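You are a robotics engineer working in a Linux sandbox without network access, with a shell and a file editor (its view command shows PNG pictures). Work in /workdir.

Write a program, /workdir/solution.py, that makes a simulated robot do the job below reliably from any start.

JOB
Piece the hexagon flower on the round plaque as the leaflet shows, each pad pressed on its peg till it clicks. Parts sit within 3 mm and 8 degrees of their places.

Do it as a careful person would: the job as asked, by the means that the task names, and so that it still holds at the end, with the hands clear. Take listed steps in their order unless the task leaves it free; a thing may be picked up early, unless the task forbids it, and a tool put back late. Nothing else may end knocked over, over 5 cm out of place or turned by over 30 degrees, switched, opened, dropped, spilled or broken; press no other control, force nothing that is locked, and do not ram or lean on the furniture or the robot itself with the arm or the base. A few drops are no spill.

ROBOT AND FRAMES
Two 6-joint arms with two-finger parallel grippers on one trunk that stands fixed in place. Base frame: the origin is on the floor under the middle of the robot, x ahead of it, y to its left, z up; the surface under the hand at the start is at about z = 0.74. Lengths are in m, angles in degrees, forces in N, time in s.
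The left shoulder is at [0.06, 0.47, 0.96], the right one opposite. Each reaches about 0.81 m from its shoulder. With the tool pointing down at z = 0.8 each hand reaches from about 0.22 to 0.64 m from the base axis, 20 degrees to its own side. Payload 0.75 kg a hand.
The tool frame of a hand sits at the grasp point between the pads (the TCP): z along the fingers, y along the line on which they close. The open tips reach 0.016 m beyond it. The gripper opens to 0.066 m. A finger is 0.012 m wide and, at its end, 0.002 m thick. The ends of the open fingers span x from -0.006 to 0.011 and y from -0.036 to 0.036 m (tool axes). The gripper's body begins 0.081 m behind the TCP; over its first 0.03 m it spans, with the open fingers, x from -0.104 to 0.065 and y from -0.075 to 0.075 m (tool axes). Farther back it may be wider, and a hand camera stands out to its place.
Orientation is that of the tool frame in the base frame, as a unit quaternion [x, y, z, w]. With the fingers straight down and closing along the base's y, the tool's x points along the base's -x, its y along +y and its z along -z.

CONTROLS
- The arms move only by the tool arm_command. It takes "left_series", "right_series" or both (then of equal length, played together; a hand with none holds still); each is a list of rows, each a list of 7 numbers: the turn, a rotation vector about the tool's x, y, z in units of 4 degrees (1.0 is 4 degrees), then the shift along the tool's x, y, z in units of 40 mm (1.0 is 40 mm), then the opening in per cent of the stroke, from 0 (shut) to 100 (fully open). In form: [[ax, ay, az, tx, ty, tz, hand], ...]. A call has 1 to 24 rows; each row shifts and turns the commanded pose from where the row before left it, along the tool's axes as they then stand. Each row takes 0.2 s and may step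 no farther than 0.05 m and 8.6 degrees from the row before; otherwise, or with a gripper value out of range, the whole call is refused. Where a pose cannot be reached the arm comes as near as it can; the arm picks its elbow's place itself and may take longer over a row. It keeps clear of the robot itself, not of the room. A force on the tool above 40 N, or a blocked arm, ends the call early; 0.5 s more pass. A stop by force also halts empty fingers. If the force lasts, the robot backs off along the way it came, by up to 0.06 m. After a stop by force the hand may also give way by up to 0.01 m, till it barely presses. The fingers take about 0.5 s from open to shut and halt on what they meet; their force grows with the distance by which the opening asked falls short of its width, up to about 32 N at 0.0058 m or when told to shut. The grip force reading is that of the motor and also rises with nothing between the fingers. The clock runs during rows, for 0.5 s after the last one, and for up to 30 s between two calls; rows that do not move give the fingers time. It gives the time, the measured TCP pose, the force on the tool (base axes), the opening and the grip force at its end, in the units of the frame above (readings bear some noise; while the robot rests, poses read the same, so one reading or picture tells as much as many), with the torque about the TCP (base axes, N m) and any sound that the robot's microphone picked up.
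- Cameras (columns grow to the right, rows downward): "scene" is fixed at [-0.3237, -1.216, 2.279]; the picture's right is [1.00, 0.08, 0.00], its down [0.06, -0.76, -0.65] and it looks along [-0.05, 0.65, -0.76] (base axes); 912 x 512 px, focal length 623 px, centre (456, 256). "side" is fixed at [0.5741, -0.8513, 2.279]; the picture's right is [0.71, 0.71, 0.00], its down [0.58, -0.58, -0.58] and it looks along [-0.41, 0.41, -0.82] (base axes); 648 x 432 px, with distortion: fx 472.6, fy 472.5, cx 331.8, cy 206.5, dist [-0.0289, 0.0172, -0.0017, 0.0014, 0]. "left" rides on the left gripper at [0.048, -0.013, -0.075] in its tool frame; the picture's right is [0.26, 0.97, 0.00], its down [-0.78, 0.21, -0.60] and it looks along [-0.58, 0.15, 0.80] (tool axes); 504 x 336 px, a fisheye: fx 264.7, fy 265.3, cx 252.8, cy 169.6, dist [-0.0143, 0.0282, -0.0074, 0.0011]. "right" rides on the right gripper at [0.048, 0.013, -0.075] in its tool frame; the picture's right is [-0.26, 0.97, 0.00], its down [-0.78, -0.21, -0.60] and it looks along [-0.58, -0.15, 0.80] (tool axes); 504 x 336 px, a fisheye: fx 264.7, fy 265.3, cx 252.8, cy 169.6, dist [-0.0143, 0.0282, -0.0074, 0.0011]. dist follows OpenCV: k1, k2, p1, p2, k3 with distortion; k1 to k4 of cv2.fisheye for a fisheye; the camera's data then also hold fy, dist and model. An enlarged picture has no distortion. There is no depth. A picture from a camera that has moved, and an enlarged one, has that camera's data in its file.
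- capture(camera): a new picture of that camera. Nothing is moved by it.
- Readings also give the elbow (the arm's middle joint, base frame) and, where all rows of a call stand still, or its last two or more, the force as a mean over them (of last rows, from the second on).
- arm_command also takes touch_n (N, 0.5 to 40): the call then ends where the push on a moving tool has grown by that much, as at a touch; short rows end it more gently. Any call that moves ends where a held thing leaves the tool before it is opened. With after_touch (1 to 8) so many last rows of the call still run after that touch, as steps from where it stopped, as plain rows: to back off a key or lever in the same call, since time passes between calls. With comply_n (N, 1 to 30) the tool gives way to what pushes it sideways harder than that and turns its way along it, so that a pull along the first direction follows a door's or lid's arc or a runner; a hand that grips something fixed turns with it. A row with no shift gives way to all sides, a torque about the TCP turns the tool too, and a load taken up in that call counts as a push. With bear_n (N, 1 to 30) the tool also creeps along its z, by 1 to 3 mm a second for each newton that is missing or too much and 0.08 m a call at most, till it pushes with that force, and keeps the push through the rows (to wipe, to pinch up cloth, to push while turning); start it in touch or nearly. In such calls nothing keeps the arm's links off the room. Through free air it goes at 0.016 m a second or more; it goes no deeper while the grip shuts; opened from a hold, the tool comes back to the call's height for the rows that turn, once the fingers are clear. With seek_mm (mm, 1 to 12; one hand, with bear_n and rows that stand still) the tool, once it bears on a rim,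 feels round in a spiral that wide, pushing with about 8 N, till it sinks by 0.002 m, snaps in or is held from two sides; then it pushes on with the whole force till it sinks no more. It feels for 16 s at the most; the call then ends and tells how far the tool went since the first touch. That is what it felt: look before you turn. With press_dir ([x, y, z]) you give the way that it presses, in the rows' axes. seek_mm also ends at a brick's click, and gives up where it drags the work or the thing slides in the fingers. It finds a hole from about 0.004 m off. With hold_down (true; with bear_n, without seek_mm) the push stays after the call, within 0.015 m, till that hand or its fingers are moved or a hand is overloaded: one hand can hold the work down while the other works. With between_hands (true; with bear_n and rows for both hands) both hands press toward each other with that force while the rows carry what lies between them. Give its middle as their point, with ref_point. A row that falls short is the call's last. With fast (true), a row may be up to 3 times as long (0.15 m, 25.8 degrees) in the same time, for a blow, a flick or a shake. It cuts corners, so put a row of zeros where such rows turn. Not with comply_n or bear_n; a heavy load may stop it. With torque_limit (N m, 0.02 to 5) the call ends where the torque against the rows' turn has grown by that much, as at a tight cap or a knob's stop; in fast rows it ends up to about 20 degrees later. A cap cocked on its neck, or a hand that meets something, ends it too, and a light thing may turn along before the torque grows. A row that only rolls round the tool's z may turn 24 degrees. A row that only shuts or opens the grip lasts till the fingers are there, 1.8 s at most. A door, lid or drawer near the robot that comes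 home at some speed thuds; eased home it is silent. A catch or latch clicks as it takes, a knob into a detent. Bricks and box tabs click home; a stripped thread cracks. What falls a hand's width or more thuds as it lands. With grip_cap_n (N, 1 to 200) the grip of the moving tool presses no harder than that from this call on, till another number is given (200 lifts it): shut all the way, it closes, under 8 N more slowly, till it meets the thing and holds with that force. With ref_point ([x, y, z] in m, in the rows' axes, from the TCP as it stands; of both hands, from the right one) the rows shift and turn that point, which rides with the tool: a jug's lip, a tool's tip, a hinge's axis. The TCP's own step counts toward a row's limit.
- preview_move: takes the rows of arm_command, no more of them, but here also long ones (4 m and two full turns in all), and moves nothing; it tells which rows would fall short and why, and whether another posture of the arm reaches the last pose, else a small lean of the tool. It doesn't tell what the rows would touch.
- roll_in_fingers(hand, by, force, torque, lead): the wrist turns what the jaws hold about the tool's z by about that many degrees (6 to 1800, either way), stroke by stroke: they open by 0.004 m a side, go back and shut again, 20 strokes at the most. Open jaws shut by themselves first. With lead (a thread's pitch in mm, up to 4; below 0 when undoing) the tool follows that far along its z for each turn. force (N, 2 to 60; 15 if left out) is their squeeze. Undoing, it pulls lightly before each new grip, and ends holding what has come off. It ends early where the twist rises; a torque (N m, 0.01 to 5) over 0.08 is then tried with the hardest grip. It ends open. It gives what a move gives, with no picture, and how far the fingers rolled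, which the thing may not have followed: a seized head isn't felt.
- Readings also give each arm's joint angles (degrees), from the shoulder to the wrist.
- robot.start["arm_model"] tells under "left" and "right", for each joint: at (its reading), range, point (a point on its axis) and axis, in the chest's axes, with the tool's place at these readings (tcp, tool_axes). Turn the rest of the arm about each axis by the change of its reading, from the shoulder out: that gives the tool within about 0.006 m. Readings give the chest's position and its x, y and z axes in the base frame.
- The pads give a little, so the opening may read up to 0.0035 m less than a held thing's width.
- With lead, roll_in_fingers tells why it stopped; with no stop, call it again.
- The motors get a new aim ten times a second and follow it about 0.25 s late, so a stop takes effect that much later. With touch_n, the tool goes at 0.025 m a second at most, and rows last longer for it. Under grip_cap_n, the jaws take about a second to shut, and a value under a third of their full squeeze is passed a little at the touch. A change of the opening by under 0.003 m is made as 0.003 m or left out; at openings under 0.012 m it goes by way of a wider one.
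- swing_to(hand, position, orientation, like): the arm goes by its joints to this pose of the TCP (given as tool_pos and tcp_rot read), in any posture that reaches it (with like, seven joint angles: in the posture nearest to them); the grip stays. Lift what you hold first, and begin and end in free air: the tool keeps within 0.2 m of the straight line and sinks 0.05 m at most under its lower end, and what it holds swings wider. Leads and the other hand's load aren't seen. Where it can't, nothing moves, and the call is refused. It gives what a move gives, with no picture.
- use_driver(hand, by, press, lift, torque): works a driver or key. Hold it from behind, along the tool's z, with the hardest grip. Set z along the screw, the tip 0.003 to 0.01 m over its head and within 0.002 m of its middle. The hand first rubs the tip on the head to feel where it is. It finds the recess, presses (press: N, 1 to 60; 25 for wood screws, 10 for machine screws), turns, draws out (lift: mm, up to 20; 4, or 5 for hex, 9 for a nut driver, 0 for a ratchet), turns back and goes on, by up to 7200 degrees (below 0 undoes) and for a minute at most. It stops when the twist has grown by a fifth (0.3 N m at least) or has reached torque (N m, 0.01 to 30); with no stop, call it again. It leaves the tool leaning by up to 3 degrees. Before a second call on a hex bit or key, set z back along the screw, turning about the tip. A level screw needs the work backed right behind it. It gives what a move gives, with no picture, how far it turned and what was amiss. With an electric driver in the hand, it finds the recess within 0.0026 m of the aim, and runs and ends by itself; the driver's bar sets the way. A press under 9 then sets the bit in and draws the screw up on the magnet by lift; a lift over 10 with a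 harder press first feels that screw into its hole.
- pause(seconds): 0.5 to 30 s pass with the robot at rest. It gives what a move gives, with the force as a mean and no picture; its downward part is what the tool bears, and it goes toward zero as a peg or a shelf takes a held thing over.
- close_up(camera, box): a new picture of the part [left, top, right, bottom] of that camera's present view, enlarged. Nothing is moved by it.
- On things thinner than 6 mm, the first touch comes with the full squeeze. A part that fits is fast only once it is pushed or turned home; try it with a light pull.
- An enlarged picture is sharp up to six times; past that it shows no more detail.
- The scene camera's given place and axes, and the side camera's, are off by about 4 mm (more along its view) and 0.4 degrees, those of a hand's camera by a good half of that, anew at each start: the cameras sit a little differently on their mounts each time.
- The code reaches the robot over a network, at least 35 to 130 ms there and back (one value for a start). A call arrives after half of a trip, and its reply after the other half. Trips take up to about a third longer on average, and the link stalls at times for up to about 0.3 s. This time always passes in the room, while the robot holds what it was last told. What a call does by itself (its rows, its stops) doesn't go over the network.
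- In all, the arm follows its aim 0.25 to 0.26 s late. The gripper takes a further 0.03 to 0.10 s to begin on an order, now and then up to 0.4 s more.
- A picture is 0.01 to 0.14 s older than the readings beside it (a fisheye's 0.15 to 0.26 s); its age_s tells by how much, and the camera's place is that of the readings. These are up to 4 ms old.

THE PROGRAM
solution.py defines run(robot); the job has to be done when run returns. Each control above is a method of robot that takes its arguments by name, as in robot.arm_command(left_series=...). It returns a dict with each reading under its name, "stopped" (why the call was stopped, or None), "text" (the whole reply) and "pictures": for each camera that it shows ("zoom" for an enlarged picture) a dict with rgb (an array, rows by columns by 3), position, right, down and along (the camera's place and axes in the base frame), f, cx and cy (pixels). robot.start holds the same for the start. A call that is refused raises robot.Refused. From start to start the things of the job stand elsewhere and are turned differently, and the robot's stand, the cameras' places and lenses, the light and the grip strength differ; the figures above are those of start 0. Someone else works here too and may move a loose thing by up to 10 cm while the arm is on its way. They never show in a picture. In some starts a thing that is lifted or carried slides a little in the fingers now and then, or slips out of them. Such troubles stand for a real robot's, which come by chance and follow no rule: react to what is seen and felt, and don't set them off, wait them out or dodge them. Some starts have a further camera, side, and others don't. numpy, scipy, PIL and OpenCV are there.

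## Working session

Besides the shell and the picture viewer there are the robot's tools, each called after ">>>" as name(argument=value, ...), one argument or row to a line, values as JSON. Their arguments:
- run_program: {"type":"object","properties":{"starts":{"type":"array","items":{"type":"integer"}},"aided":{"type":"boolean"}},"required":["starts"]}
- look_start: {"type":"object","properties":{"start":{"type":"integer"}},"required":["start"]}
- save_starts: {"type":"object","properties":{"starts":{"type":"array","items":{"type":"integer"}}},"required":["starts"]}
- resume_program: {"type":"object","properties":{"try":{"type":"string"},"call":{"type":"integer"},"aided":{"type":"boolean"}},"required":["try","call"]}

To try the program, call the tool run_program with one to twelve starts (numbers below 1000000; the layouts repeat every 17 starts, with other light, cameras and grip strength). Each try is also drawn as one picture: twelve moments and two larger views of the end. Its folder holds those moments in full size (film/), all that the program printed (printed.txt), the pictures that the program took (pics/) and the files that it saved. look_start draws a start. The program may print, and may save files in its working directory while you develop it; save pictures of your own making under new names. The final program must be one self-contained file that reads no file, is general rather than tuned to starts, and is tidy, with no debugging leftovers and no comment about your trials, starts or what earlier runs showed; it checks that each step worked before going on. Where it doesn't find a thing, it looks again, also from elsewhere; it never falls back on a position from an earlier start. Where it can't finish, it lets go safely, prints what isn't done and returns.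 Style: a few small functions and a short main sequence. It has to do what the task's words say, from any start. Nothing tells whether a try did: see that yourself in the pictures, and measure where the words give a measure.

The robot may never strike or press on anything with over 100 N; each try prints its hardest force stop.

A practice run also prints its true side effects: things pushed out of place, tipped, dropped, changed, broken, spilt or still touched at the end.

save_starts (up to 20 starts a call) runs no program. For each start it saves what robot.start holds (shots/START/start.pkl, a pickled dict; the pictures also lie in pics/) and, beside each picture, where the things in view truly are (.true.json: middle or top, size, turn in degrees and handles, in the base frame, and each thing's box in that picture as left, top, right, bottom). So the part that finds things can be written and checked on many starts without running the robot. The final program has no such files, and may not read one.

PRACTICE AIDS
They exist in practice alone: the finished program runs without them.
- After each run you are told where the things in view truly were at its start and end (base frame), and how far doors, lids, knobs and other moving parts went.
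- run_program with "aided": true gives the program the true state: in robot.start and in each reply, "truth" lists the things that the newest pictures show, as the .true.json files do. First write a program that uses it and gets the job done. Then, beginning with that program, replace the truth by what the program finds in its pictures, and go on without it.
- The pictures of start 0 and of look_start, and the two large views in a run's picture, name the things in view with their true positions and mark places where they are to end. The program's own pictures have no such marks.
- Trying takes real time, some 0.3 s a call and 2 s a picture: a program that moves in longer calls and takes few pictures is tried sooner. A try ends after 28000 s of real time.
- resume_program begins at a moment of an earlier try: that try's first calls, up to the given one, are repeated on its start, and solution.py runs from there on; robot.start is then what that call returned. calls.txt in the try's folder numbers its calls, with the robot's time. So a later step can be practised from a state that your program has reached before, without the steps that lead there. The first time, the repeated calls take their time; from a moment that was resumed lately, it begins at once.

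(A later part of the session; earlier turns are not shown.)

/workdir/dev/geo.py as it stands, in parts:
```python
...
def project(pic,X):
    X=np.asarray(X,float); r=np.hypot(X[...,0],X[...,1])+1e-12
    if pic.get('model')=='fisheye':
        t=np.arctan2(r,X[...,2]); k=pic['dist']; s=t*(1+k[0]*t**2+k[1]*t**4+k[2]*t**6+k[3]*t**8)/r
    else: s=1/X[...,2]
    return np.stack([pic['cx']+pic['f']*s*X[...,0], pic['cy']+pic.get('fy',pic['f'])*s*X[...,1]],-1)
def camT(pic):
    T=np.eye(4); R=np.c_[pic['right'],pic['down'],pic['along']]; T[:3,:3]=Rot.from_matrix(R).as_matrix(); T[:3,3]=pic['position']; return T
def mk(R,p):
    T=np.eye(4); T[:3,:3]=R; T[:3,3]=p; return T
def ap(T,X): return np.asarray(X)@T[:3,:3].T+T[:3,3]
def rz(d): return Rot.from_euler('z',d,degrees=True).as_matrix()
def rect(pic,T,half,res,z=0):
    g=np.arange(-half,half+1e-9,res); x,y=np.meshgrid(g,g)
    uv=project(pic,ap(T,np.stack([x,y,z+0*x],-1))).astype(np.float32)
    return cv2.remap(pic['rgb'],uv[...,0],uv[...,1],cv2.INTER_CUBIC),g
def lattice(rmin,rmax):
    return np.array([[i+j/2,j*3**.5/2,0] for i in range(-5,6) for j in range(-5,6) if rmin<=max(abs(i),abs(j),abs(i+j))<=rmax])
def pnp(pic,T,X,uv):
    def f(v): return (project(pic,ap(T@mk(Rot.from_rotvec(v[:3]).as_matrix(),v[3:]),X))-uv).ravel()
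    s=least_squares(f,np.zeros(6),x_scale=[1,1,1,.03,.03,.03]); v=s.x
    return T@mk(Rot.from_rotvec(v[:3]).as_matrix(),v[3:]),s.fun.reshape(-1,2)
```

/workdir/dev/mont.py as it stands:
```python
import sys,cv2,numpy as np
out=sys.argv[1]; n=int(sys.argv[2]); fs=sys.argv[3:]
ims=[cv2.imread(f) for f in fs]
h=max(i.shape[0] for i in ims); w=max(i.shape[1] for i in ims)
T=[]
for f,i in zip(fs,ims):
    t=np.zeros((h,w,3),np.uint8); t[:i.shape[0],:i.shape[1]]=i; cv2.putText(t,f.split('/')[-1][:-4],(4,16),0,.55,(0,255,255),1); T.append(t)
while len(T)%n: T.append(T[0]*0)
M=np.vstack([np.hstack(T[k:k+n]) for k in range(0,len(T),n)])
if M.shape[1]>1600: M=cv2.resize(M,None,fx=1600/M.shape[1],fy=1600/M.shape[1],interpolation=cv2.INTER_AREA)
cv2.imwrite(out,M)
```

View /workdir/v/m.png

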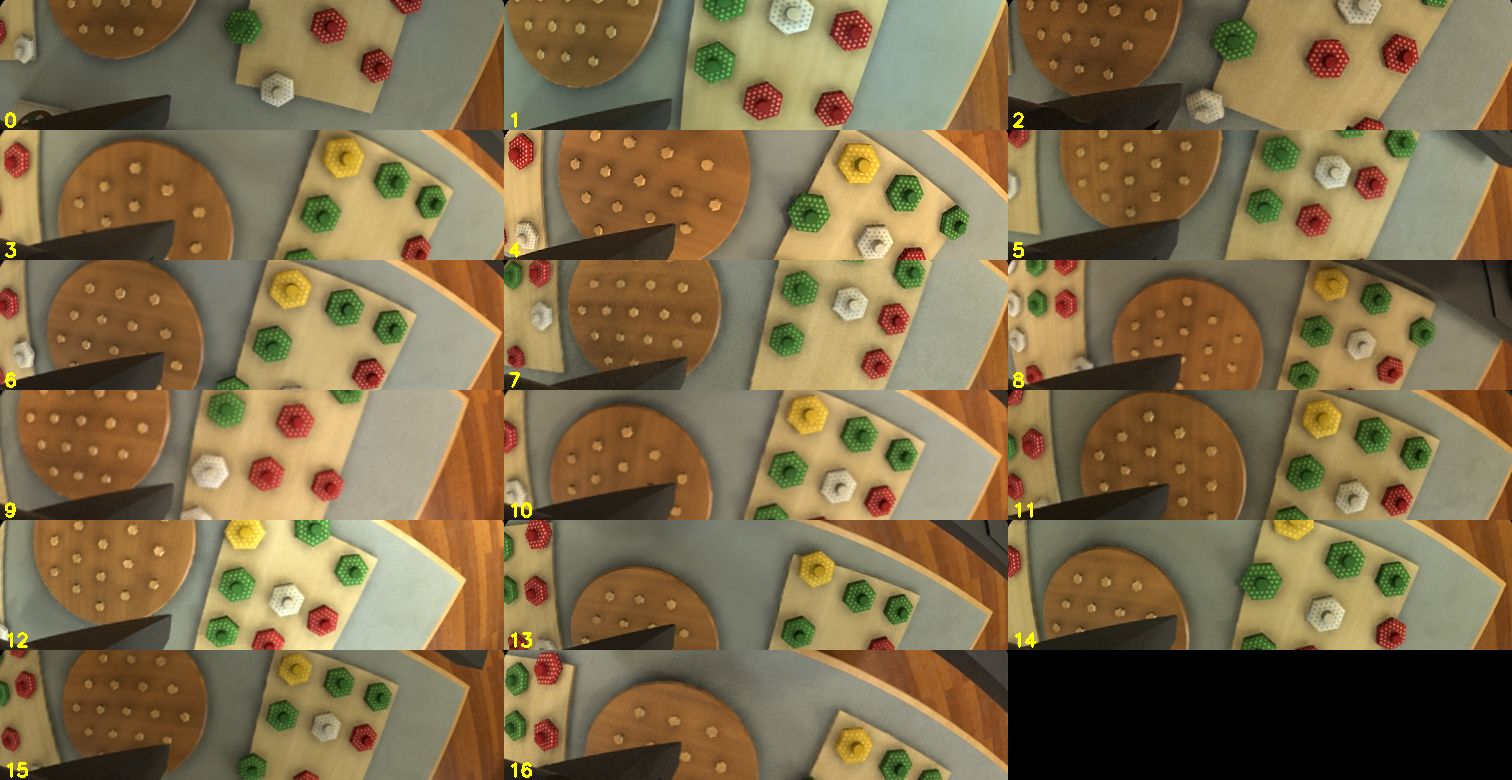

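>>> run_program(
  starts=[1,6,13,15],
  aided=true,
)

```text
start 1: the program ran to its end; ended at 45 s after 49 calls; force stops 0; side effects: none; picture: runs/004_start1/film.png
truly, at the start (base frame, m): round plaque middle [0.376, 0.159, 0.751], turned -92.0 degrees; hexagon pad middle [0.289, 0.359, 0.761], turned -88.0 degrees; hexagon pad middle [0.361, -0.076, 0.761], turned -92.0 degrees; hexagon pad middle [0.463, 0.526, 0.761], turned 146.0 degrees; hexagon pad middle [0.268, -0.043, 0.761], turned -106.0 degrees; hexagon pad middle [0.436, -0.152, 0.761], turned -92.0 degrees; hexagon pad middle [0.36, 0.51, 0.761], turned -88.0 degrees; hexagon pad middle [0.478, 0.434, 0.761], turned 94.0 degrees; hexagon pad middle [0.573, 0.383, 0.757], turned -3.0 degrees; hexagon pad middle [0.286, 0.433, 0.761], turned -88.0 degrees; hexagon pad middle [0.528, -0.24, 0.761], turned -69.0 degrees; hexagon pad middle [0.255, 0.537, 0.761], turned -9.0 degrees; hexagon pad middle [0.434, -0.226, 0.761], turned -92.0 degrees; hexagon pad middle [0.26, -0.195, 0.761], turned -49.0 degrees; hexagon pad middle [0.51, -0.104, 0.761], turned -7.0 degrees; hexagon pad middle [0.443, 0.365, 0.761], turned -88.0 degrees
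truly, at the end (base frame, m): round plaque middle [0.376, 0.159, 0.751], turned -92.0 degrees; hexagon pad middle [0.289, 0.359, 0.761], turned -88.0 degrees; hexagon pad middle [0.361, -0.076, 0.761], turned -92.0 degrees; hexagon pad middle [0.463, 0.526, 0.761], turned 146.0 degrees; hexagon pad middle [0.268, -0.043, 0.761], turned -106.0 degrees; hexagon pad middle [0.436, -0.152, 0.761], turned -92.0 degrees; hexagon pad middle [0.36, 0.51, 0.761], turned -88.0 degrees; hexagon pad middle [0.478, 0.434, 0.761], turned 94.0 degrees; hexagon pad middle [0.573, 0.383, 0.757], turned -3.0 degrees; hexagon pad middle [0.286, 0.433, 0.761], turned -88.0 degrees; hexagon pad middle [0.528, -0.24, 0.761], turned -69.0 degrees; hexagon pad middle [0.255, 0.537, 0.761], turned -9.0 degrees; hexagon pad middle [0.434, -0.226, 0.761], turned -92.0 degrees; hexagon pad middle [0.26, -0.195, 0.761], turned -49.0 degrees; hexagon pad middle [0.51, -0.104, 0.761], turned -7.0 degrees; hexagon pad middle [0.443, 0.365, 0.761], turned -88.0 degrees

start 6: the program ran to its end; ended at 46 s after 49 calls; force stops 0; side effects: none; picture: runs/004_start6/film.png
truly, at the start (base frame, m): round plaque middle [0.463, 0.042, 0.751], turned -94.0 degrees; hexagon pad middle [0.335, 0.256, 0.761], turned -90.0 degrees; hexagon pad middle [0.409, -0.178, 0.761], turned -89.0 degrees; hexagon pad middle [0.518, 0.406, 0.761], turned 139.0 degrees; hexagon pad middle [0.313, -0.157, 0.761], turned 2.0 degrees; hexagon pad middle [0.552, -0.252, 0.761], turned -74.0 degrees; hexagon pad middle [0.412, 0.404, 0.761], turned -90.0 degrees; hexagon pad middle [0.589, 0.432, 0.761], turned 0.0 degrees; hexagon pad middle [0.595, 0.241, 0.761], turned 178.0 degrees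; hexagon pad middle [0.335, 0.33, 0.761], turned -90.0 degrees; hexagon pad middle [0.411, -0.326, 0.761], turned -89.0 degrees; hexagon pad middle [0.335, 0.404, 0.761], turned -90.0 degrees; hexagon pad middle [0.55, -0.356, 0.761], turned -177.0 degrees; hexagon pad middle [0.321, -0.255, 0.761], turned 7.0 degrees; hexagon pad middle [0.498, -0.153, 0.761], turned 129.0 degrees; hexagon pad middle [0.496, 0.221, 0.761], turned 95.0 degrees
truly, at the end (base frame, m): round plaque middle [0.463, 0.042, 0.751], turned -94.0 degrees; hexagon pad middle [0.335, 0.256, 0.761], turned -90.0 degrees; hexagon pad middle [0.409, -0.178, 0.761], turned -89.0 degrees; hexagon pad middle [0.518, 0.406, 0.761], turned 139.0 degrees; hexagon pad middle [0.313, -0.157, 0.761], turned 2.0 degrees; hexagon pad middle [0.552, -0.252, 0.761], turned -74.0 degrees; hexagon pad middle [0.412, 0.404, 0.761], turned -90.0 degrees; hexagon pad middle [0.589, 0.432, 0.761], turned 0.0 degrees; hexagon pad middle [0.595, 0.241, 0.761], turned 178.0 degrees; hexagon pad middle [0.335, 0.33, 0.761], turned -90.0 degrees; hexagon pad middle [0.411, -0.326, 0.761], turned -89.0 degrees; hexagon pad middle [0.335, 0.404, 0.761], turned -90.0 degrees; hexagon pad middle [0.55, -0.356, 0.761], turned -177.0 degrees; hexagon pad middle [0.321, -0.255, 0.761], turned 7.0 degrees; hexagon pad middle [0.498, -0.153, 0.761], turned 129.0 degrees; hexagon pad middle [0.496, 0.221, 0.761], turned 95.0 degrees

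start 13: the program ran to its end; ended at 46 s after 49 calls; force stops 0; side effects: none; picture: runs/004_start13/film.png
truly, at the start (base frame, m): round plaque middle [0.485, 0.021, 0.751], turned -90.0 degrees; hexagon pad middle [0.308, 0.251, 0.761], turned 98.0 degrees; hexagon pad middle [0.409, -0.178, 0.761], turned -89.0 degrees; hexagon pad middle [0.476, 0.41, 0.761], turned -87.0 degrees; hexagon pad middle [0.314, -0.168, 0.761], turned 122.0 degrees; hexagon pad middle [0.523, -0.251, 0.761], turned 144.0 degrees; hexagon pad middle [0.399, 0.405, 0.761], turned -87.0 degrees; hexagon pad middle [0.48, 0.336, 0.761], turned -87.0 degrees; hexagon pad middle [0.667, 0.252, 0.753], turned -158.0 degrees; hexagon pad middle [0.326, 0.327, 0.761], turned -87.0 degrees; hexagon pad middle [0.411, -0.357, 0.761], turned -52.0 degrees; hexagon pad middle [0.322, 0.401, 0.761], turned -87.0 degrees; hexagon pad middle [0.489, -0.324, 0.761], turned -89.0 degrees; hexagon pad middle [0.334, -0.254, 0.761], turned -89.0 degrees; hexagon pad middle [0.521, -0.175, 0.761], turned -1.0 degrees; hexagon pad middle [0.513, 0.261, 0.761], turned 123.0 degrees
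truly, at the end (base frame, m): round plaque middle [0.485, 0.021, 0.751], turned -90.0 degrees; hexagon pad middle [0.308, 0.251, 0.761], turned 98.0 degrees; hexagon pad middle [0.409, -0.178, 0.761], turned -89.0 degrees; hexagon pad middle [0.476, 0.41, 0.761], turned -87.0 degrees; hexagon pad middle [0.314, -0.168, 0.761], turned 122.0 degrees; hexagon pad middle [0.523, -0.251, 0.761], turned 144.0 degrees; hexagon pad middle [0.399, 0.405, 0.761], turned -87.0 degrees; hexagon pad middle [0.48, 0.336, 0.761], turned -87.0 degrees; hexagon pad middle [0.667, 0.252, 0.753], turned -158.0 degrees; hexagon pad middle [0.326, 0.327, 0.761], turned -87.0 degrees; hexagon pad middle [0.411, -0.357, 0.761], turned -52.0 degrees; hexagon pad middle [0.322, 0.401, 0.761], turned -87.0 degrees; hexagon pad middle [0.489, -0.324, 0.761], turned -89.0 degrees; hexagon pad middle [0.334, -0.254, 0.761], turned -89.0 degrees; hexagon pad middle [0.521, -0.175, 0.761], turned -1.0 degrees; hexagon pad middle [0.513, 0.261, 0.761], turned 123.0 degrees

start 15: the program ran to its end; ended at 47 s after 49 calls; force stops 0; side effects: none; picture: runs/004_start15/film.png
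truly, at the start (base frame, m): round plaque middle [0.393, 0.082, 0.751], turned -91.0 degrees; hexagon pad middle [0.291, 0.329, 0.761], turned -91.0 degrees; hexagon pad middle [0.349, -0.135, 0.761], turned -80.0 degrees; hexagon pad middle [0.497, 0.477, 0.761], turned 79.0 degrees; hexagon pad middle [0.273, -0.148, 0.761], turned -80.0 degrees; hexagon pad middle [0.456, -0.194, 0.761], turned -77.0 degrees; hexagon pad middle [0.371, 0.476, 0.761], turned -91.0 degrees; hexagon pad middle [0.479, 0.399, 0.761], turned -16.0 degrees; hexagon pad middle [0.561, 0.29, 0.759], turned -126.0 degrees; hexagon pad middle [0.292, 0.403, 0.761], turned -91.0 degrees; hexagon pad middle [0.375, -0.28, 0.761], turned -80.0 degrees; hexagon pad middle [0.294, 0.477, 0.761], turned -91.0 degrees; hexagon pad middle [0.473, -0.271, 0.761], turned -134.0 degrees; hexagon pad middle [0.286, -0.221, 0.761], turned -80.0 degrees; hexagon pad middle [0.533, -0.132, 0.761], turned -12.0 degrees; hexagon pad middle [0.466, 0.3, 0.761], turned -145.0 degrees
truly, at the end (base frame, m): round plaque middle [0.393, 0.082, 0.751], turned -91.0 degrees; hexagon pad middle [0.291, 0.329, 0.761], turned -91.0 degrees; hexagon pad middle [0.349, -0.135, 0.761], turned -80.0 degrees; hexagon pad middle [0.497, 0.477, 0.761], turned 79.0 degrees; hexagon pad middle [0.273, -0.148, 0.761], turned -80.0 degrees; hexagon pad middle [0.456, -0.194, 0.761], turned -77.0 degrees; hexagon pad middle [0.371, 0.476, 0.761], turned -91.0 degrees; hexagon pad middle [0.479, 0.399, 0.761], turned -16.0 degrees; hexagon pad middle [0.561, 0.29, 0.759], turned -126.0 degrees; hexagon pad middle [0.292, 0.403, 0.761], turned -91.0 degrees; hexagon pad middle [0.375, -0.28, 0.761], turned -80.0 degrees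; hexagon pad middle [0.294, 0.477, 0.761], turned -91.0 degrees; hexagon pad middle [0.473, -0.271, 0.761], turned -134.0 degrees; hexagon pad middle [0.286, -0.221, 0.761], turned -80.0 degrees; hexagon pad middle [0.533, -0.132, 0.761], turned -12.0 degrees; hexagon pad middle [0.466, 0.3, 0.761], turned -145.0 degrees
```

```bash
cd /workdir/runs; cd 004_start6; python3 ../../dev/mont.py ../../v/m.png 3 ls0.png ls1.png rs0.png lp00.png lp01.png lp11.png rp10.png q0.png q2.png
```

```text
(no output)
```

View /workdir/v/m.png

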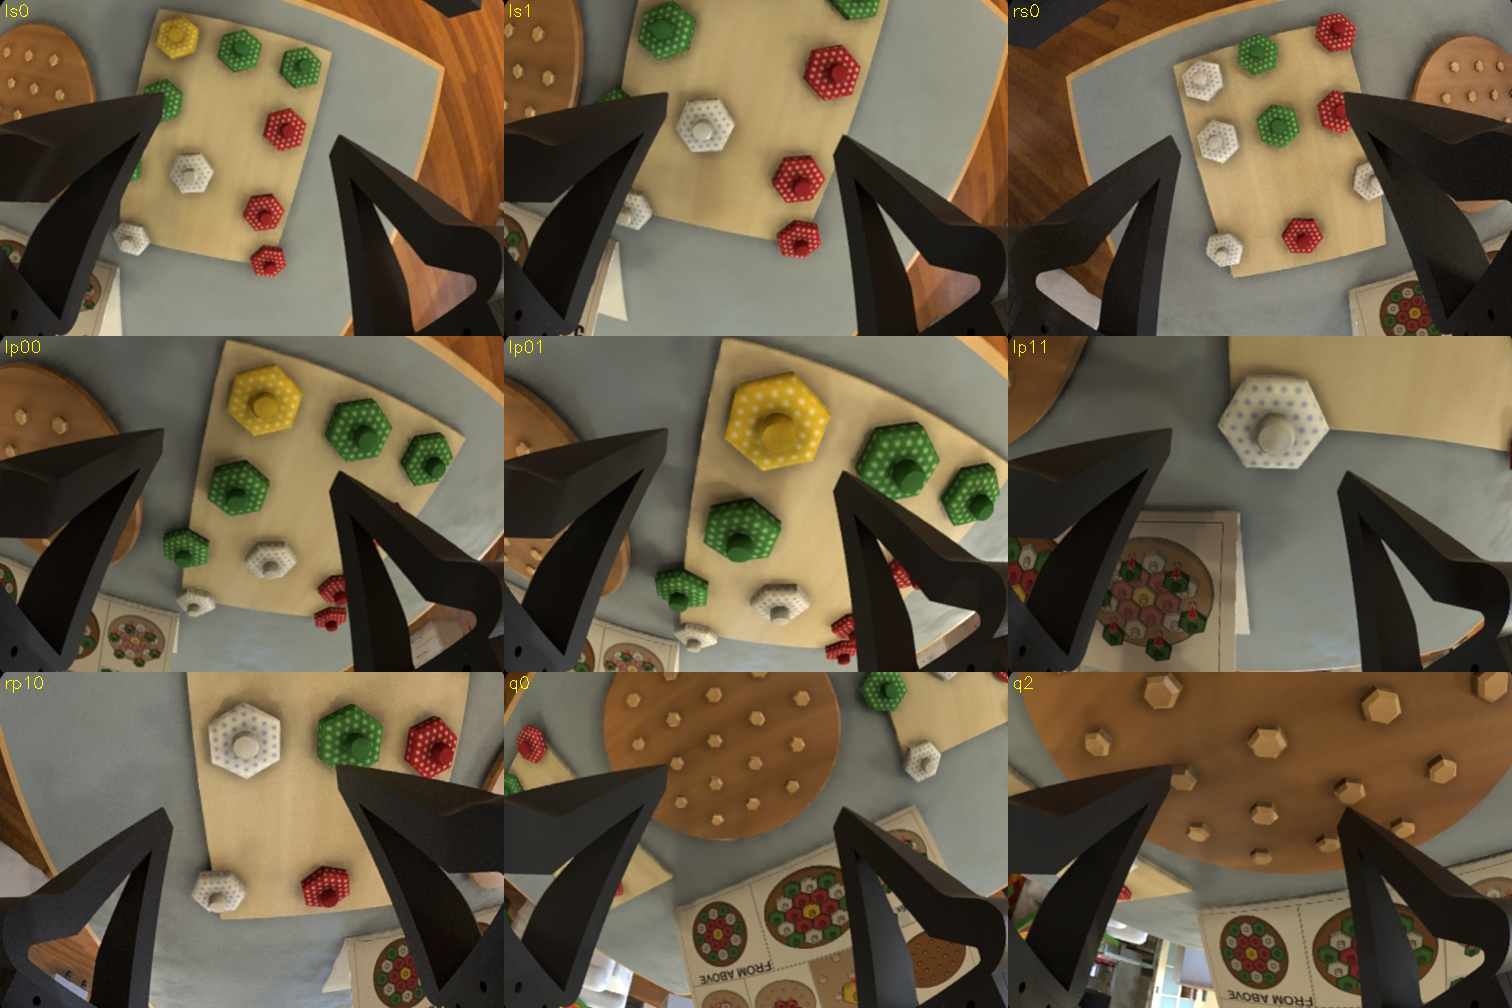

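```bash
cd /workdir; cat > /tmp/e.py <<'E'
import sys; sys.path.insert(0,'/workdir/dev')
from geo import *
def fit(f,c,yaw,P=.048,z=.762):
    d=pickle.load(open(f,'rb')); pic=d['pic']; S=lattice(0,2)*P
    T=np.linalg.inv(camT(pic))@mk(rz(yaw),[*c,z])
    for it in range(4):
        im,g=rect(pic,T,.15,.0005); L=im[...,1].astype(float)
        b=ndi.gaussian_filter(L,8)-ndi.gaussian_filter(L,20)
        X=[];U=[]
        for s in S:
            i,j=np.round((s[:2]+.15)/.0005).astype(int); r=36 if it<2 else 8
            w=b[j-r:j+r+1,i-r:i+r+1]; k=np.unravel_index(w.argmax(),w.shape)
            if w.max()>8 and im[j-30:j+30,i-30:i+30,0].min()>45:
                X.append(s);U.append(project(pic,ap(T,[g[i-r+k[1]],g[j-r+k[0]],0])))
        T,r=pnp(pic,T,np.array(X),np.array(U))
    W=camT(pic)@T
    print(f,len(X),r.std().round(2),W[:3,3],W[:3,2],np.degrees(np.arctan2(W[1,0],W[0,0])))
    return pic,T
if __name__=='__main__':
    for k in range(7): 
        try: pic,T=fit(f'runs/003_start0/p{k}.pkl',[.359,.126],-86)
        except Exception as e: print(e)
    pic,T=fit('runs/004_start6/q0.pkl',[.463,.042],-94)
    im,g=rect(pic,T,.15,.0004,z=-.008)
    cv2.circle(im,(375,375),325,(0,0,255))
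    pic,T=fit('runs/003_start0/p3.pkl',[.359,.126],-86)
    pz=pickle.load(open('runs/003_start0/pz3.pkl','rb'))['pic']
    ims=[]
    for s in ([0,0,0],[.048,0,0],[.024,.04157,0],[-.024,.04157,0]):
        i2,g=rect(pz,T@mk(np.eye(3),s),.0125,.0125/187)
        i2=cv2.convertScaleAbs(i2,alpha=1.7)
        for k in range(-12,13,2):
            i=int(187+k*187/12.5); cv2.line(i2,(i,184),(i,190),(0,0,255)); cv2.line(i2,(184,i),(190,i),(0,0,255))
        ims.append(i2[:375,:375])
    cv2.imwrite('v/r.png',np.hstack([im[:750,:750],np.vstack([np.hstack(ims[:2]),np.hstack(ims[2:])])])[...,::-1])
E
python3 /tmp/e.py
```

```text
runs/003_start0/p0.pkl 6 0.32 [0.3621 0.1362 0.7635] [ 0.043  -0.0834  0.9956] -85.79188056473039
runs/003_start0/p1.pkl 4 0.32 [0.3609 0.1352 0.7614] [0.0351 0.0058 0.9994] -87.03046101735814
runs/003_start0/p2.pkl 2 0.0 [0.3603 0.1324 0.7634] [ 0.0138 -0.0896  0.9959] -87.03817432015961
matmul: Input operand 1 has a mismatch in its core dimension 0, with gufunc signature (n?,k),(k,m?)->(n?,m?) (size 3 is different from 0)
runs/003_start0/p4.pkl 4 0.02 [0.3596 0.1312 0.7624] [ 0.025  -0.0025  0.9997] -87.76499325758573
runs/003_start0/p5.pkl 6 0.88 [0.3995 0.0992 0.6926] [0.6701 0.7357 0.0988] -179.98786710891807
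runs/003_start0/p6.pkl 10 0.42 [0.3606 0.1341 0.7617] [ 0.0009 -0.0526  0.9986] -87.02652780166437
runs/004_start6/q0.pkl 15 0.39 [0.4563 0.0511 0.7638] [ 0.0323 -0.0142  0.9994] -93.54614032621208Traceback (most recent call last):
  File "/tmp/e.py", line 26, in <module>
    pic,T=fit('runs/003_start0/p3.pkl',[.359,.126],-86)
          ~~~^^^^^^^^^^^^^^^^^^^^^^^^^^^^^^^^^^^^^^^^^^
  File "/tmp/e.py", line 15, in fit
    T,r=pnp(pic,T,np.array(X),np.array(U))
        ~~~^^^^^^^^^^^^^^^^^^^^^^^^^^^^^^^
  File "/workdir/dev/geo.py", line 26, in pnp
    s=least_squares(f,np.zeros(6),x_scale=[1,1,1,.03,.03,.03]); v=s.x
    return func(*args, **kwargs)
    vector_fun = VectorFunction(
        fun_wrapped,
    ...<6 lines>...
        workers=workers
    )
    self._update_fun()
    ~~~~~~~~~~~~~~~~^^
    self.f = self.fun_wrapped(xp_copy(self.x))
             ~~~~~~~~~~~~~~~~^^^^^^^^^^^^^^^^^
    return np.atleast_1d(self.fun(x))
                         ~~~~~~~~^^^
    return self.f(x, *self.args, **self.kwargs)
           ~~~~~~^^^^^^^^^^^^^^^^^^^^^^^^^^^^^^
  File "/workdir/dev/geo.py", line 25, in f
    def f(v): return (project(pic,ap(T@mk(Rot.from_rotvec(v[:3]).as_matrix(),v[3:]),X))-uv).ravel()
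                                  ~~^^^^^^^^^^^^^^^^^^^^^^^^^^^^^^^^^^^^^^^^^^^^^^^^^^
  File "/workdir/dev/geo.py", line 16, in ap
    def ap(T,X): return np.asarray(X)@T[:3,:3].T+T[:3,3]
                        ~~~~~~~~~~~~~^~~~~~~~~~~
ValueError: matmul: Input operand 1 has a mismatch in its core dimension 0, with gufunc signature (n?,k),(k,m?)->(n?,m?) (size 3 is different from 0)
```

View /workdir/v/r.png

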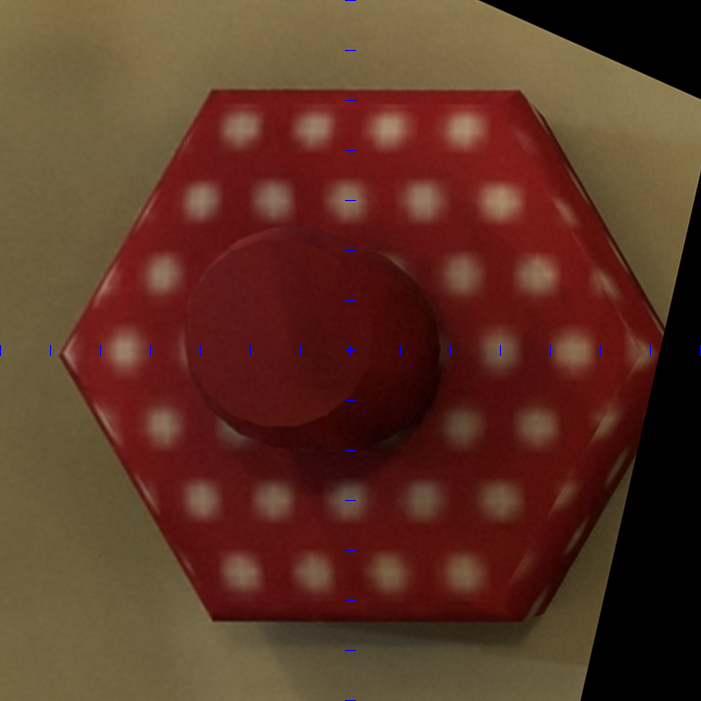

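```bash
cd /workdir; sed -i 's/im\[j-30:j+30,i-30:i+30,0\].min()>45/np.percentile(im[j-r+k[0]-20:j-r+k[0]+20,i-r+k[1]-20:i-r+k[1]+20,0],3)>50/; s/w.max()>8/w.max()>6/' /tmp/e.py; python3 /tmp/e.py 2>&1 | tail -12
```

```text
runs/003_start0/p0.pkl 8 0.46 [0.3617 0.1371 0.7594] [-0.0213 -0.0652  0.9976] -86.24559818130925
runs/003_start0/p1.pkl 9 0.47 [0.3611 0.1348 0.7615] [ 0.0137 -0.0293  0.9995] -86.8674710711904
runs/003_start0/p2.pkl 9 0.84 [0.3603 0.1324 0.7616] [-0.0089 -0.0449  0.9989] -87.03998756579368
runs/003_start0/p3.pkl 9 0.99 [0.3597 0.1306 0.7633] [-0.0448 -0.0721  0.9964] -86.95012414035708
runs/003_start0/p4.pkl 6 0.39 [0.3598 0.1309 0.7613] [ 0.0107 -0.0011  0.9999] -87.19997588969898
runs/003_start0/p5.pkl 8 1.56 [0.3587 0.1288 0.7599] [-0.0094 -0.0022  1.    ] -88.04408894022788
runs/003_start0/p6.pkl 13 0.69 [0.3606 0.1341 0.7616] [ 0.0076 -0.0428  0.9991] -87.05642600811474
runs/004_start6/q0.pkl 15 0.39 [0.4563 0.0511 0.7638] [ 0.0323 -0.0142  0.9994] -93.54614032621208
runs/003_start0/p3.pkl 9 0.99 [0.3597 0.1306 0.7633] [-0.0448 -0.0721  0.9964] -86.95012414035708
```

View /workdir/v/r.png

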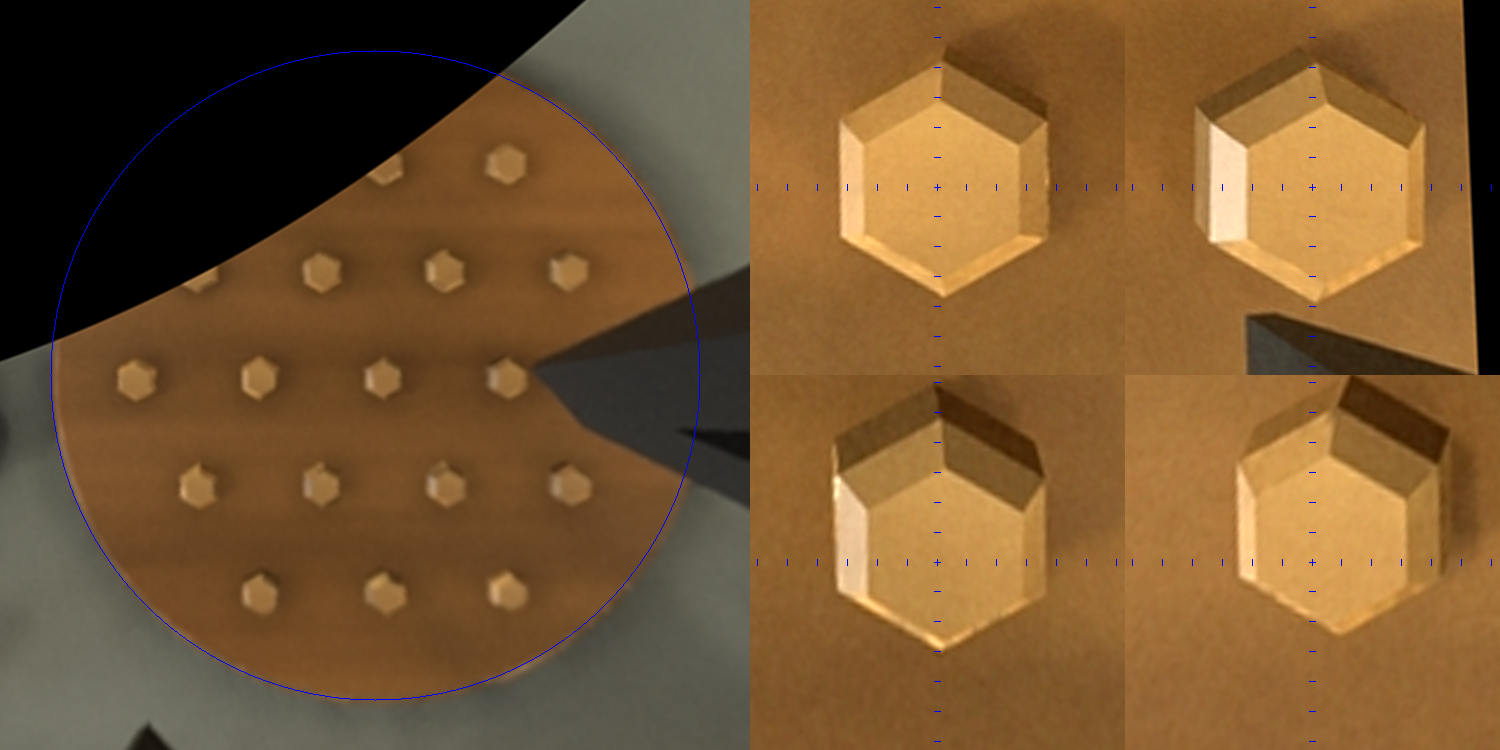

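```bash
cd /workdir
cat > dev/vis.py <<'E'
import cv2
import numpy as np
from scipy import ndimage as ndi
from scipy.optimize import least_squares, linear_sum_assignment
from scipy.spatial.transform import Rotation as Rot

DOT = 0.00645
DOTS = DOT * np.array([(x, k, 0) for k in range(-3, 4) for x in np.arange(-4, 4) + k % 2 / 2
                       if 2 - abs(k) / 2 - 9 * (abs(k) > 1) <= abs(x) <= 3 - abs(k) / 2])
KNOB_R, KNOB_H = 0.0087, 0.014
PAD_TOP = 0.760


def pose(turn=(0, 0, 0), place=(0, 0, 0)):
    T = np.eye(4)
    T[:3, :3] = Rot.from_rotvec(turn, degrees=True).as_matrix()
    T[:3, 3] = place
    return T

inv = np.linalg.inv
norm = np.linalg.norm

def carry(T, points):
    return np.asarray(points, float) @ T[:3, :3].T + T[:3, 3]

def lean(T):
    return np.degrees(np.arccos(min(1, abs(T[2, 2]))))

def heading(T):
    return np.degrees(np.arctan2(T[1, 0], T[0, 0]))

class View:
    def __init__(self, pic, T=None):
        self.pic = pic
        self.rgb = pic['rgb'].astype(np.float32)
        if T is None:
            T = pose(place=pic['position'])
            T[:3, :3] = Rot.from_matrix(np.c_[pic['right'], pic['down'], pic['along']]).as_matrix()
        self.T = T

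    def pixels(self, T, points):
        p, X = self.pic, carry(inv(self.T) @ T, points)
        r = np.hypot(X[..., 0], X[..., 1]) + 1e-12
        t = np.arctan2(r, X[..., 2])
        s = t * np.polyval([*p['dist'][::-1], 1], t * t) / r
        return np.stack([p['cx'] + p['f'] * s * X[..., 0], p['cy'] + p['fy'] * s * X[..., 1]], -1)

    def inside(self, uv, margin=3):
        h, w = self.rgb.shape[:2]
        return (uv > margin).all(-1) & (uv < [w - 1 - margin, h - 1 - margin]).all(-1)

    def patch(self, T, n, res):
        y, x = np.mgrid[-n:n + 1, -n:n + 1] * res
        uv = self.pixels(T, np.stack([x, y, 0 * x], -1)).astype(np.float32)
        return cv2.remap(self.rgb, uv[..., 0], uv[..., 1], cv2.INTER_CUBIC, borderMode=cv2.BORDER_REPLICATE).clip(0, 255), self.inside(uv)

    def fit(self, T, points, uv, hold=0.02):
        def misfit(v):
            return np.r_[(self.pixels(T @ pose(v[:3], v[3:] / 1000), points) - uv).ravel(), hold * v]
        s = least_squares(misfit, np.zeros(6), loss='cauchy', f_scale=0.5)
        return T @ pose(s.x[:3], s.x[3:] / 1000), norm(s.fun[:-6].reshape(-1, 2), axis=1)

def blur(a, s):
    return cv2.GaussianBlur(a, (0, 0), s)

def shade(rgb):
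    return np.log(rgb + 20).mean(-1)

def spots(rgb, res):
    m = shade(rgb)
    return blur(m, 0.0008 / res) - blur(m, 0.002 / res)

def dot_stencils():
    out = []
    for a in range(0, 180, 5):
        t = np.zeros((49, 49), np.float32)
        for pts, w in ((DOTS, 1), (DOTS * [1, 1, 1] + [DOT / 2, 0, 0], -.5), (DOTS - [DOT / 2, 0, 0], -.5)):
            for x, y, _ in carry(pose((0, 0, a)), pts) * 1000 + 24:
                t += w * np.maximum(0, 1 - abs(np.arange(49) - y))[:, None] * np.maximum(0, 1 - abs(np.arange(49) - x))
        out.append(t / len(DOTS))
    return out
STENCILS = dot_stencils()

def colour_of(rgb):
    r, g, b = rgb + 1.0
    if r > 1.7 * g and g < 1.9*b: return 'red'
    if g > 1.15 * r and g > 1.3 * b: return 'green'
    if g > 2.0 * b: return 'yellow'
    return 'white'

def find_dots(view, T, sign, reach=0.002):
    res, n = 0.00025, 104
    rgb, seen = view.patch(T, n, res)
    m = sign * spots(rgb, res)
    eye = carry(inv(T), view.T[:3, 3])
    top = eye[:2] * -KNOB_H / max(eye[2] - KNOB_H, 0.01)
    k = int(reach / res)
    points, found, power = [], [], []
    for d in DOTS:
        t = np.clip(d[:2] @ top / (top @ top + 1e-12), 0, 1)
        i, j = np.round(d[:2] / res).astype(int) + n
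        if norm(d[:2] - t * top) < KNOB_R * (1 + 0.15 * t) + 0.0017 or not seen[j - 6:j + 7, i - 6:i + 7].all():
            continue
        w = m[j - k:j + k + 1, i - k:i + k + 1]
        b, a = np.unravel_index(w.argmax(), w.shape)
        if 0 < a < 2 * k and 0 < b < 2 * k and w[b, a] > 0.008:
            hx, hy = w[b, a - 1] + w[b, a + 1] - 2 * w[b, a], w[b - 1, a] + w[b + 1, a] - 2 * w[b, a]
            hxy = (w[b+1,a+1]+w[b-1,a-1]-w[b+1,a-1]-w[b-1,a+1])/4
            if hx * hy - hxy**2 > 0.12 * (hx + hy) ** 2:
                off = np.linalg.solve([[hx,hxy],[hxy,hy]], [(w[b, a - 1] - w[b, a + 1]) / 2, (w[b - 1, a] - w[b + 1, a]) / 2]).clip(-1,1)
                points.append(d); found.append([(i - k + a + off[0] - n) * res, (j - k + b + off[1] - n) * res, 0]); power.append(w[b, a])
    if not points:
        return np.zeros((0, 3)), np.zeros((0, 2))
    power = np.array(power); good = (power > 0.4 * np.median(power)) & (power < 2.2 * np.median(power))
    return np.array(points)[good], view.pixels(T, np.array(found)[good])

def refine_pad(view, T, sign, least=12):
    for reach in (0.0025, 0.002, 0.0015):
        points, uv = find_dots(view, T, sign, reach)
        if len(points) < least:
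            return None
        T, miss = view.fit(T, points, uv)
    px = view.pic['f'] / norm(T[:3, 3] - view.T[:3, 3])
    good = miss < 0.15 + 0.0003 * px
    return (T, points[good], uv[good], miss[good]) if good.sum() >= least else None

def match_dots(view, T, slack, leans):
    hits = []
    for turn in leans:
        P = T @ pose(turn)
        rgb, seen = view.patch(P, 24 + slack, 0.001)
        m = spots(rgb, 0.001) * seen
        m = np.tanh(m / (1.5*np.median(abs(m[slack + 4:-slack - 4, slack + 4:-slack - 4])) + 0.004)).astype(np.float32)
        s = np.array([cv2.matchTemplate(m, t, cv2.TM_CCORR) for t in STENCILS])
        for sign in (1, -1):
            a, j, i = np.unravel_index((sign * s).argmax(), s.shape)
            hits.append((sign * s[a, j, i], sign, P @ pose((0, 0, 5 * a), ((i - slack) / 1000, (j - slack) / 1000, 0))))
    return sorted(hits, key=lambda h: -h[0])

LEANS = [(0, 0, 0)] + [(13 * np.cos(a), 13 * np.sin(a), 0) for a in np.arange(6) * np.pi / 3]

def pad_colour(view, T, points):
    uv = view.pixels(T, points - np.sign(points) * [DOT / 2, 0, 0])
    uv = uv[view.inside(uv)].round().astype(int)
    return np.median(view.rgb[uv[:, 1], uv[:, 0]], axis=0)

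def find_pads(view):
    centre = pose(place=[*view.T[:2, 3] + 0.3 * view.T[:2, 2] * (view.T[2, 3] - PAD_TOP), PAD_TOP])
    n = int(1000 * min(0.3, 1.3 * (view.T[2, 3] - PAD_TOP)))
    rgb, seen = view.patch(centre, n, 0.001)
    m = blur(shade(rgb), 1.0)
    xx, yy, xy = (cv2.Sobel(m, -1, *d, ksize=3) for d in ((2, 0), (0, 2), (1, 1)))
    blob = np.sqrt(np.maximum(0, xx * yy - xy ** 2 - 0.1 * (xx + yy) ** 2))
    e = blur(np.tanh(blob / 0.05) * seen * (rgb.max(-1) > 50), 11)
    pads = []
    for j, i in np.argwhere((e == ndi.maximum_filter(e, 35)) & (e > 0.04)):
        T = centre @ pose(place=((i - n) / 1000, (j - n) / 1000, 0))
        tries = [(refine_pad(view, P, sign), sign, s) for s, sign, P in match_dots(view, T, 14, LEANS)[:3] if s > 0.3]
        tries = [t for t in tries if t[0]]
        if tries:
            (P, points, uv, miss), sign, s = max(tries, key=lambda t: len(t[0][1]))
            pads.append(dict(T=P, sign=sign, n=len(points), rgb=pad_colour(view, P, points), s=s, e=e[j, i], miss=miss.mean(),points=points,uv=uv))
        else:
            pads.append(dict(T=T, n=0, e=e[j, i]))
    return pads
E
cat > /tmp/f.py <<'E'
import sys,pickle,time,json,glob; sys.path.insert(0,'/workdir/dev')
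from vis import *
np.set_printoptions(precision=3, suppress=True, linewidth=200)
def draw(v,pads,name):
    im=v.pic['rgb'][...,::-1].copy()
    for p in pads:
        u=v.pixels(p['T'],[0,0,0]).astype(int)
        if p['n']:
            hx=v.pixels(p['T'],[[.0255*np.cos(a),.0255*np.sin(a),0] for a in np.arange(6)*np.pi/3])
            cv2.polylines(im,[np.int32(hx*16)],True,(255,0,255),1,cv2.LINE_AA,4)
            cv2.putText(im,'%s%d %.0f'%(colour_of(p['rgb'])[0],p['n'],lean(p['T'])),tuple(u+[-20,-5]),0,.45,(255,255,0),1)
        else: cv2.putText(im,'x%.2f'%p['e'],tuple(u),0,.4,(0,255,255),1)
    cv2.putText(im,name,(4,330),0,.5,(0,255,255),1)
    return im
if __name__=='__main__':
    ims=[]
    for st in (1,6,13,15):
        for nm in sys.argv[1:]:
            d=pickle.load(open(f'runs/004_start{st}/{nm}.pkl','rb')); v=View(d['pic']); t=time.time(); pads=find_pads(v)
            print(st,nm,'%.1fs'%(time.time()-t),len(pads),[(p['n'],round(float(p['e']),2),round(float(p['s']),2)) for p in pads if p['n']])
            ims.append(draw(v,pads,f'{st} {nm}'))
    cv2.imwrite('v/m.png',np.vstack([np.hstack(ims[k:k+3]) for k in range(0,len(ims),3)]))
E
python3 /tmp/f.py ls0 rs0 lp10
```

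```text
1 ls0 4.8s 34 [(27, 0.24, 1.39), (20, 0.19, 0.87), (27, 0.17, 1.33), (27, 0.25, 1.47), (12, 0.22, 1.01), (26, 0.26, 1.49), (27, 0.26, 1.4), (17, 0.23, 1.03)]
1 rs0 7.5s 53 [(22, 0.12, 1.06), (15, 0.15, 0.88), (21, 0.14, 0.9), (25, 0.24, 1.11), (29, 0.27, 1.35), (26, 0.24, 1.4), (24, 0.16, 1.02), (26, 0.26, 1.43)]
1 lp10 0.7s 5 [(21, 0.16, 0.97)]
6 ls0 4.2s 28 [(20, 0.17, 0.91), (26, 0.19, 1.24), (17, 0.2, 1.0), (25, 0.16, 1.28), (27, 0.23, 1.4), (26, 0.23, 1.35), (25, 0.26, 1.42), (25, 0.27, 1.13), (23, 0.28, 1.15)]
6 rs0 5.2s 34 [(21, 0.18, 1.0), (25, 0.18, 1.36), (26, 0.17, 1.24), (25, 0.24, 1.42), (27, 0.24, 1.41), (25, 0.26, 1.2), (19, 0.25, 1.06), (15, 0.17, 0.68), (26, 0.27, 1.48)]
6 lp10 1.3s 9 [(25, 0.16, 1.19)]
13 ls0 4.4s 29 [(26, 0.21, 1.19), (22, 0.23, 1.2), (26, 0.22, 1.26), (27, 0.23, 1.45), (27, 0.24, 1.34), (26, 0.23, 1.3), (25, 0.27, 1.34), (26, 0.26, 1.29), (13, 0.2, 0.92)]
13 rs0 5.3s 38 [(22, 0.17, 1.08), (25, 0.15, 1.31), (25, 0.17, 1.24), (26, 0.26, 1.24), (28, 0.22, 1.38), (27, 0.23, 1.43), (24, 0.2, 1.08), (25, 0.26, 1.24)]
13 lp10 0.7s 5 [(21, 0.17, 0.93), (17, 0.19, 0.9)]
15 ls0 4.9s 35 [(22, 0.22, 1.12), (25, 0.2, 1.06), (26, 0.24, 1.34), (28, 0.17, 1.1), (26, 0.24, 1.22), (26, 0.25, 1.39), (26, 0.26, 1.36), (24, 0.24, 1.21), (26, 0.28, 1.21)]
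15 rs0 4.3s 31 [(24, 0.18, 1.19), (27, 0.16, 1.27), (26, 0.16, 1.2), (27, 0.23, 1.36), (27, 0.23, 1.54), (27, 0.23, 1.37), (21, 0.24, 1.12), (26, 0.25, 1.25), (24, 0.18, 1.09)]
15 lp10 1.2s 9 [(17, 0.16, 0.99)]
```

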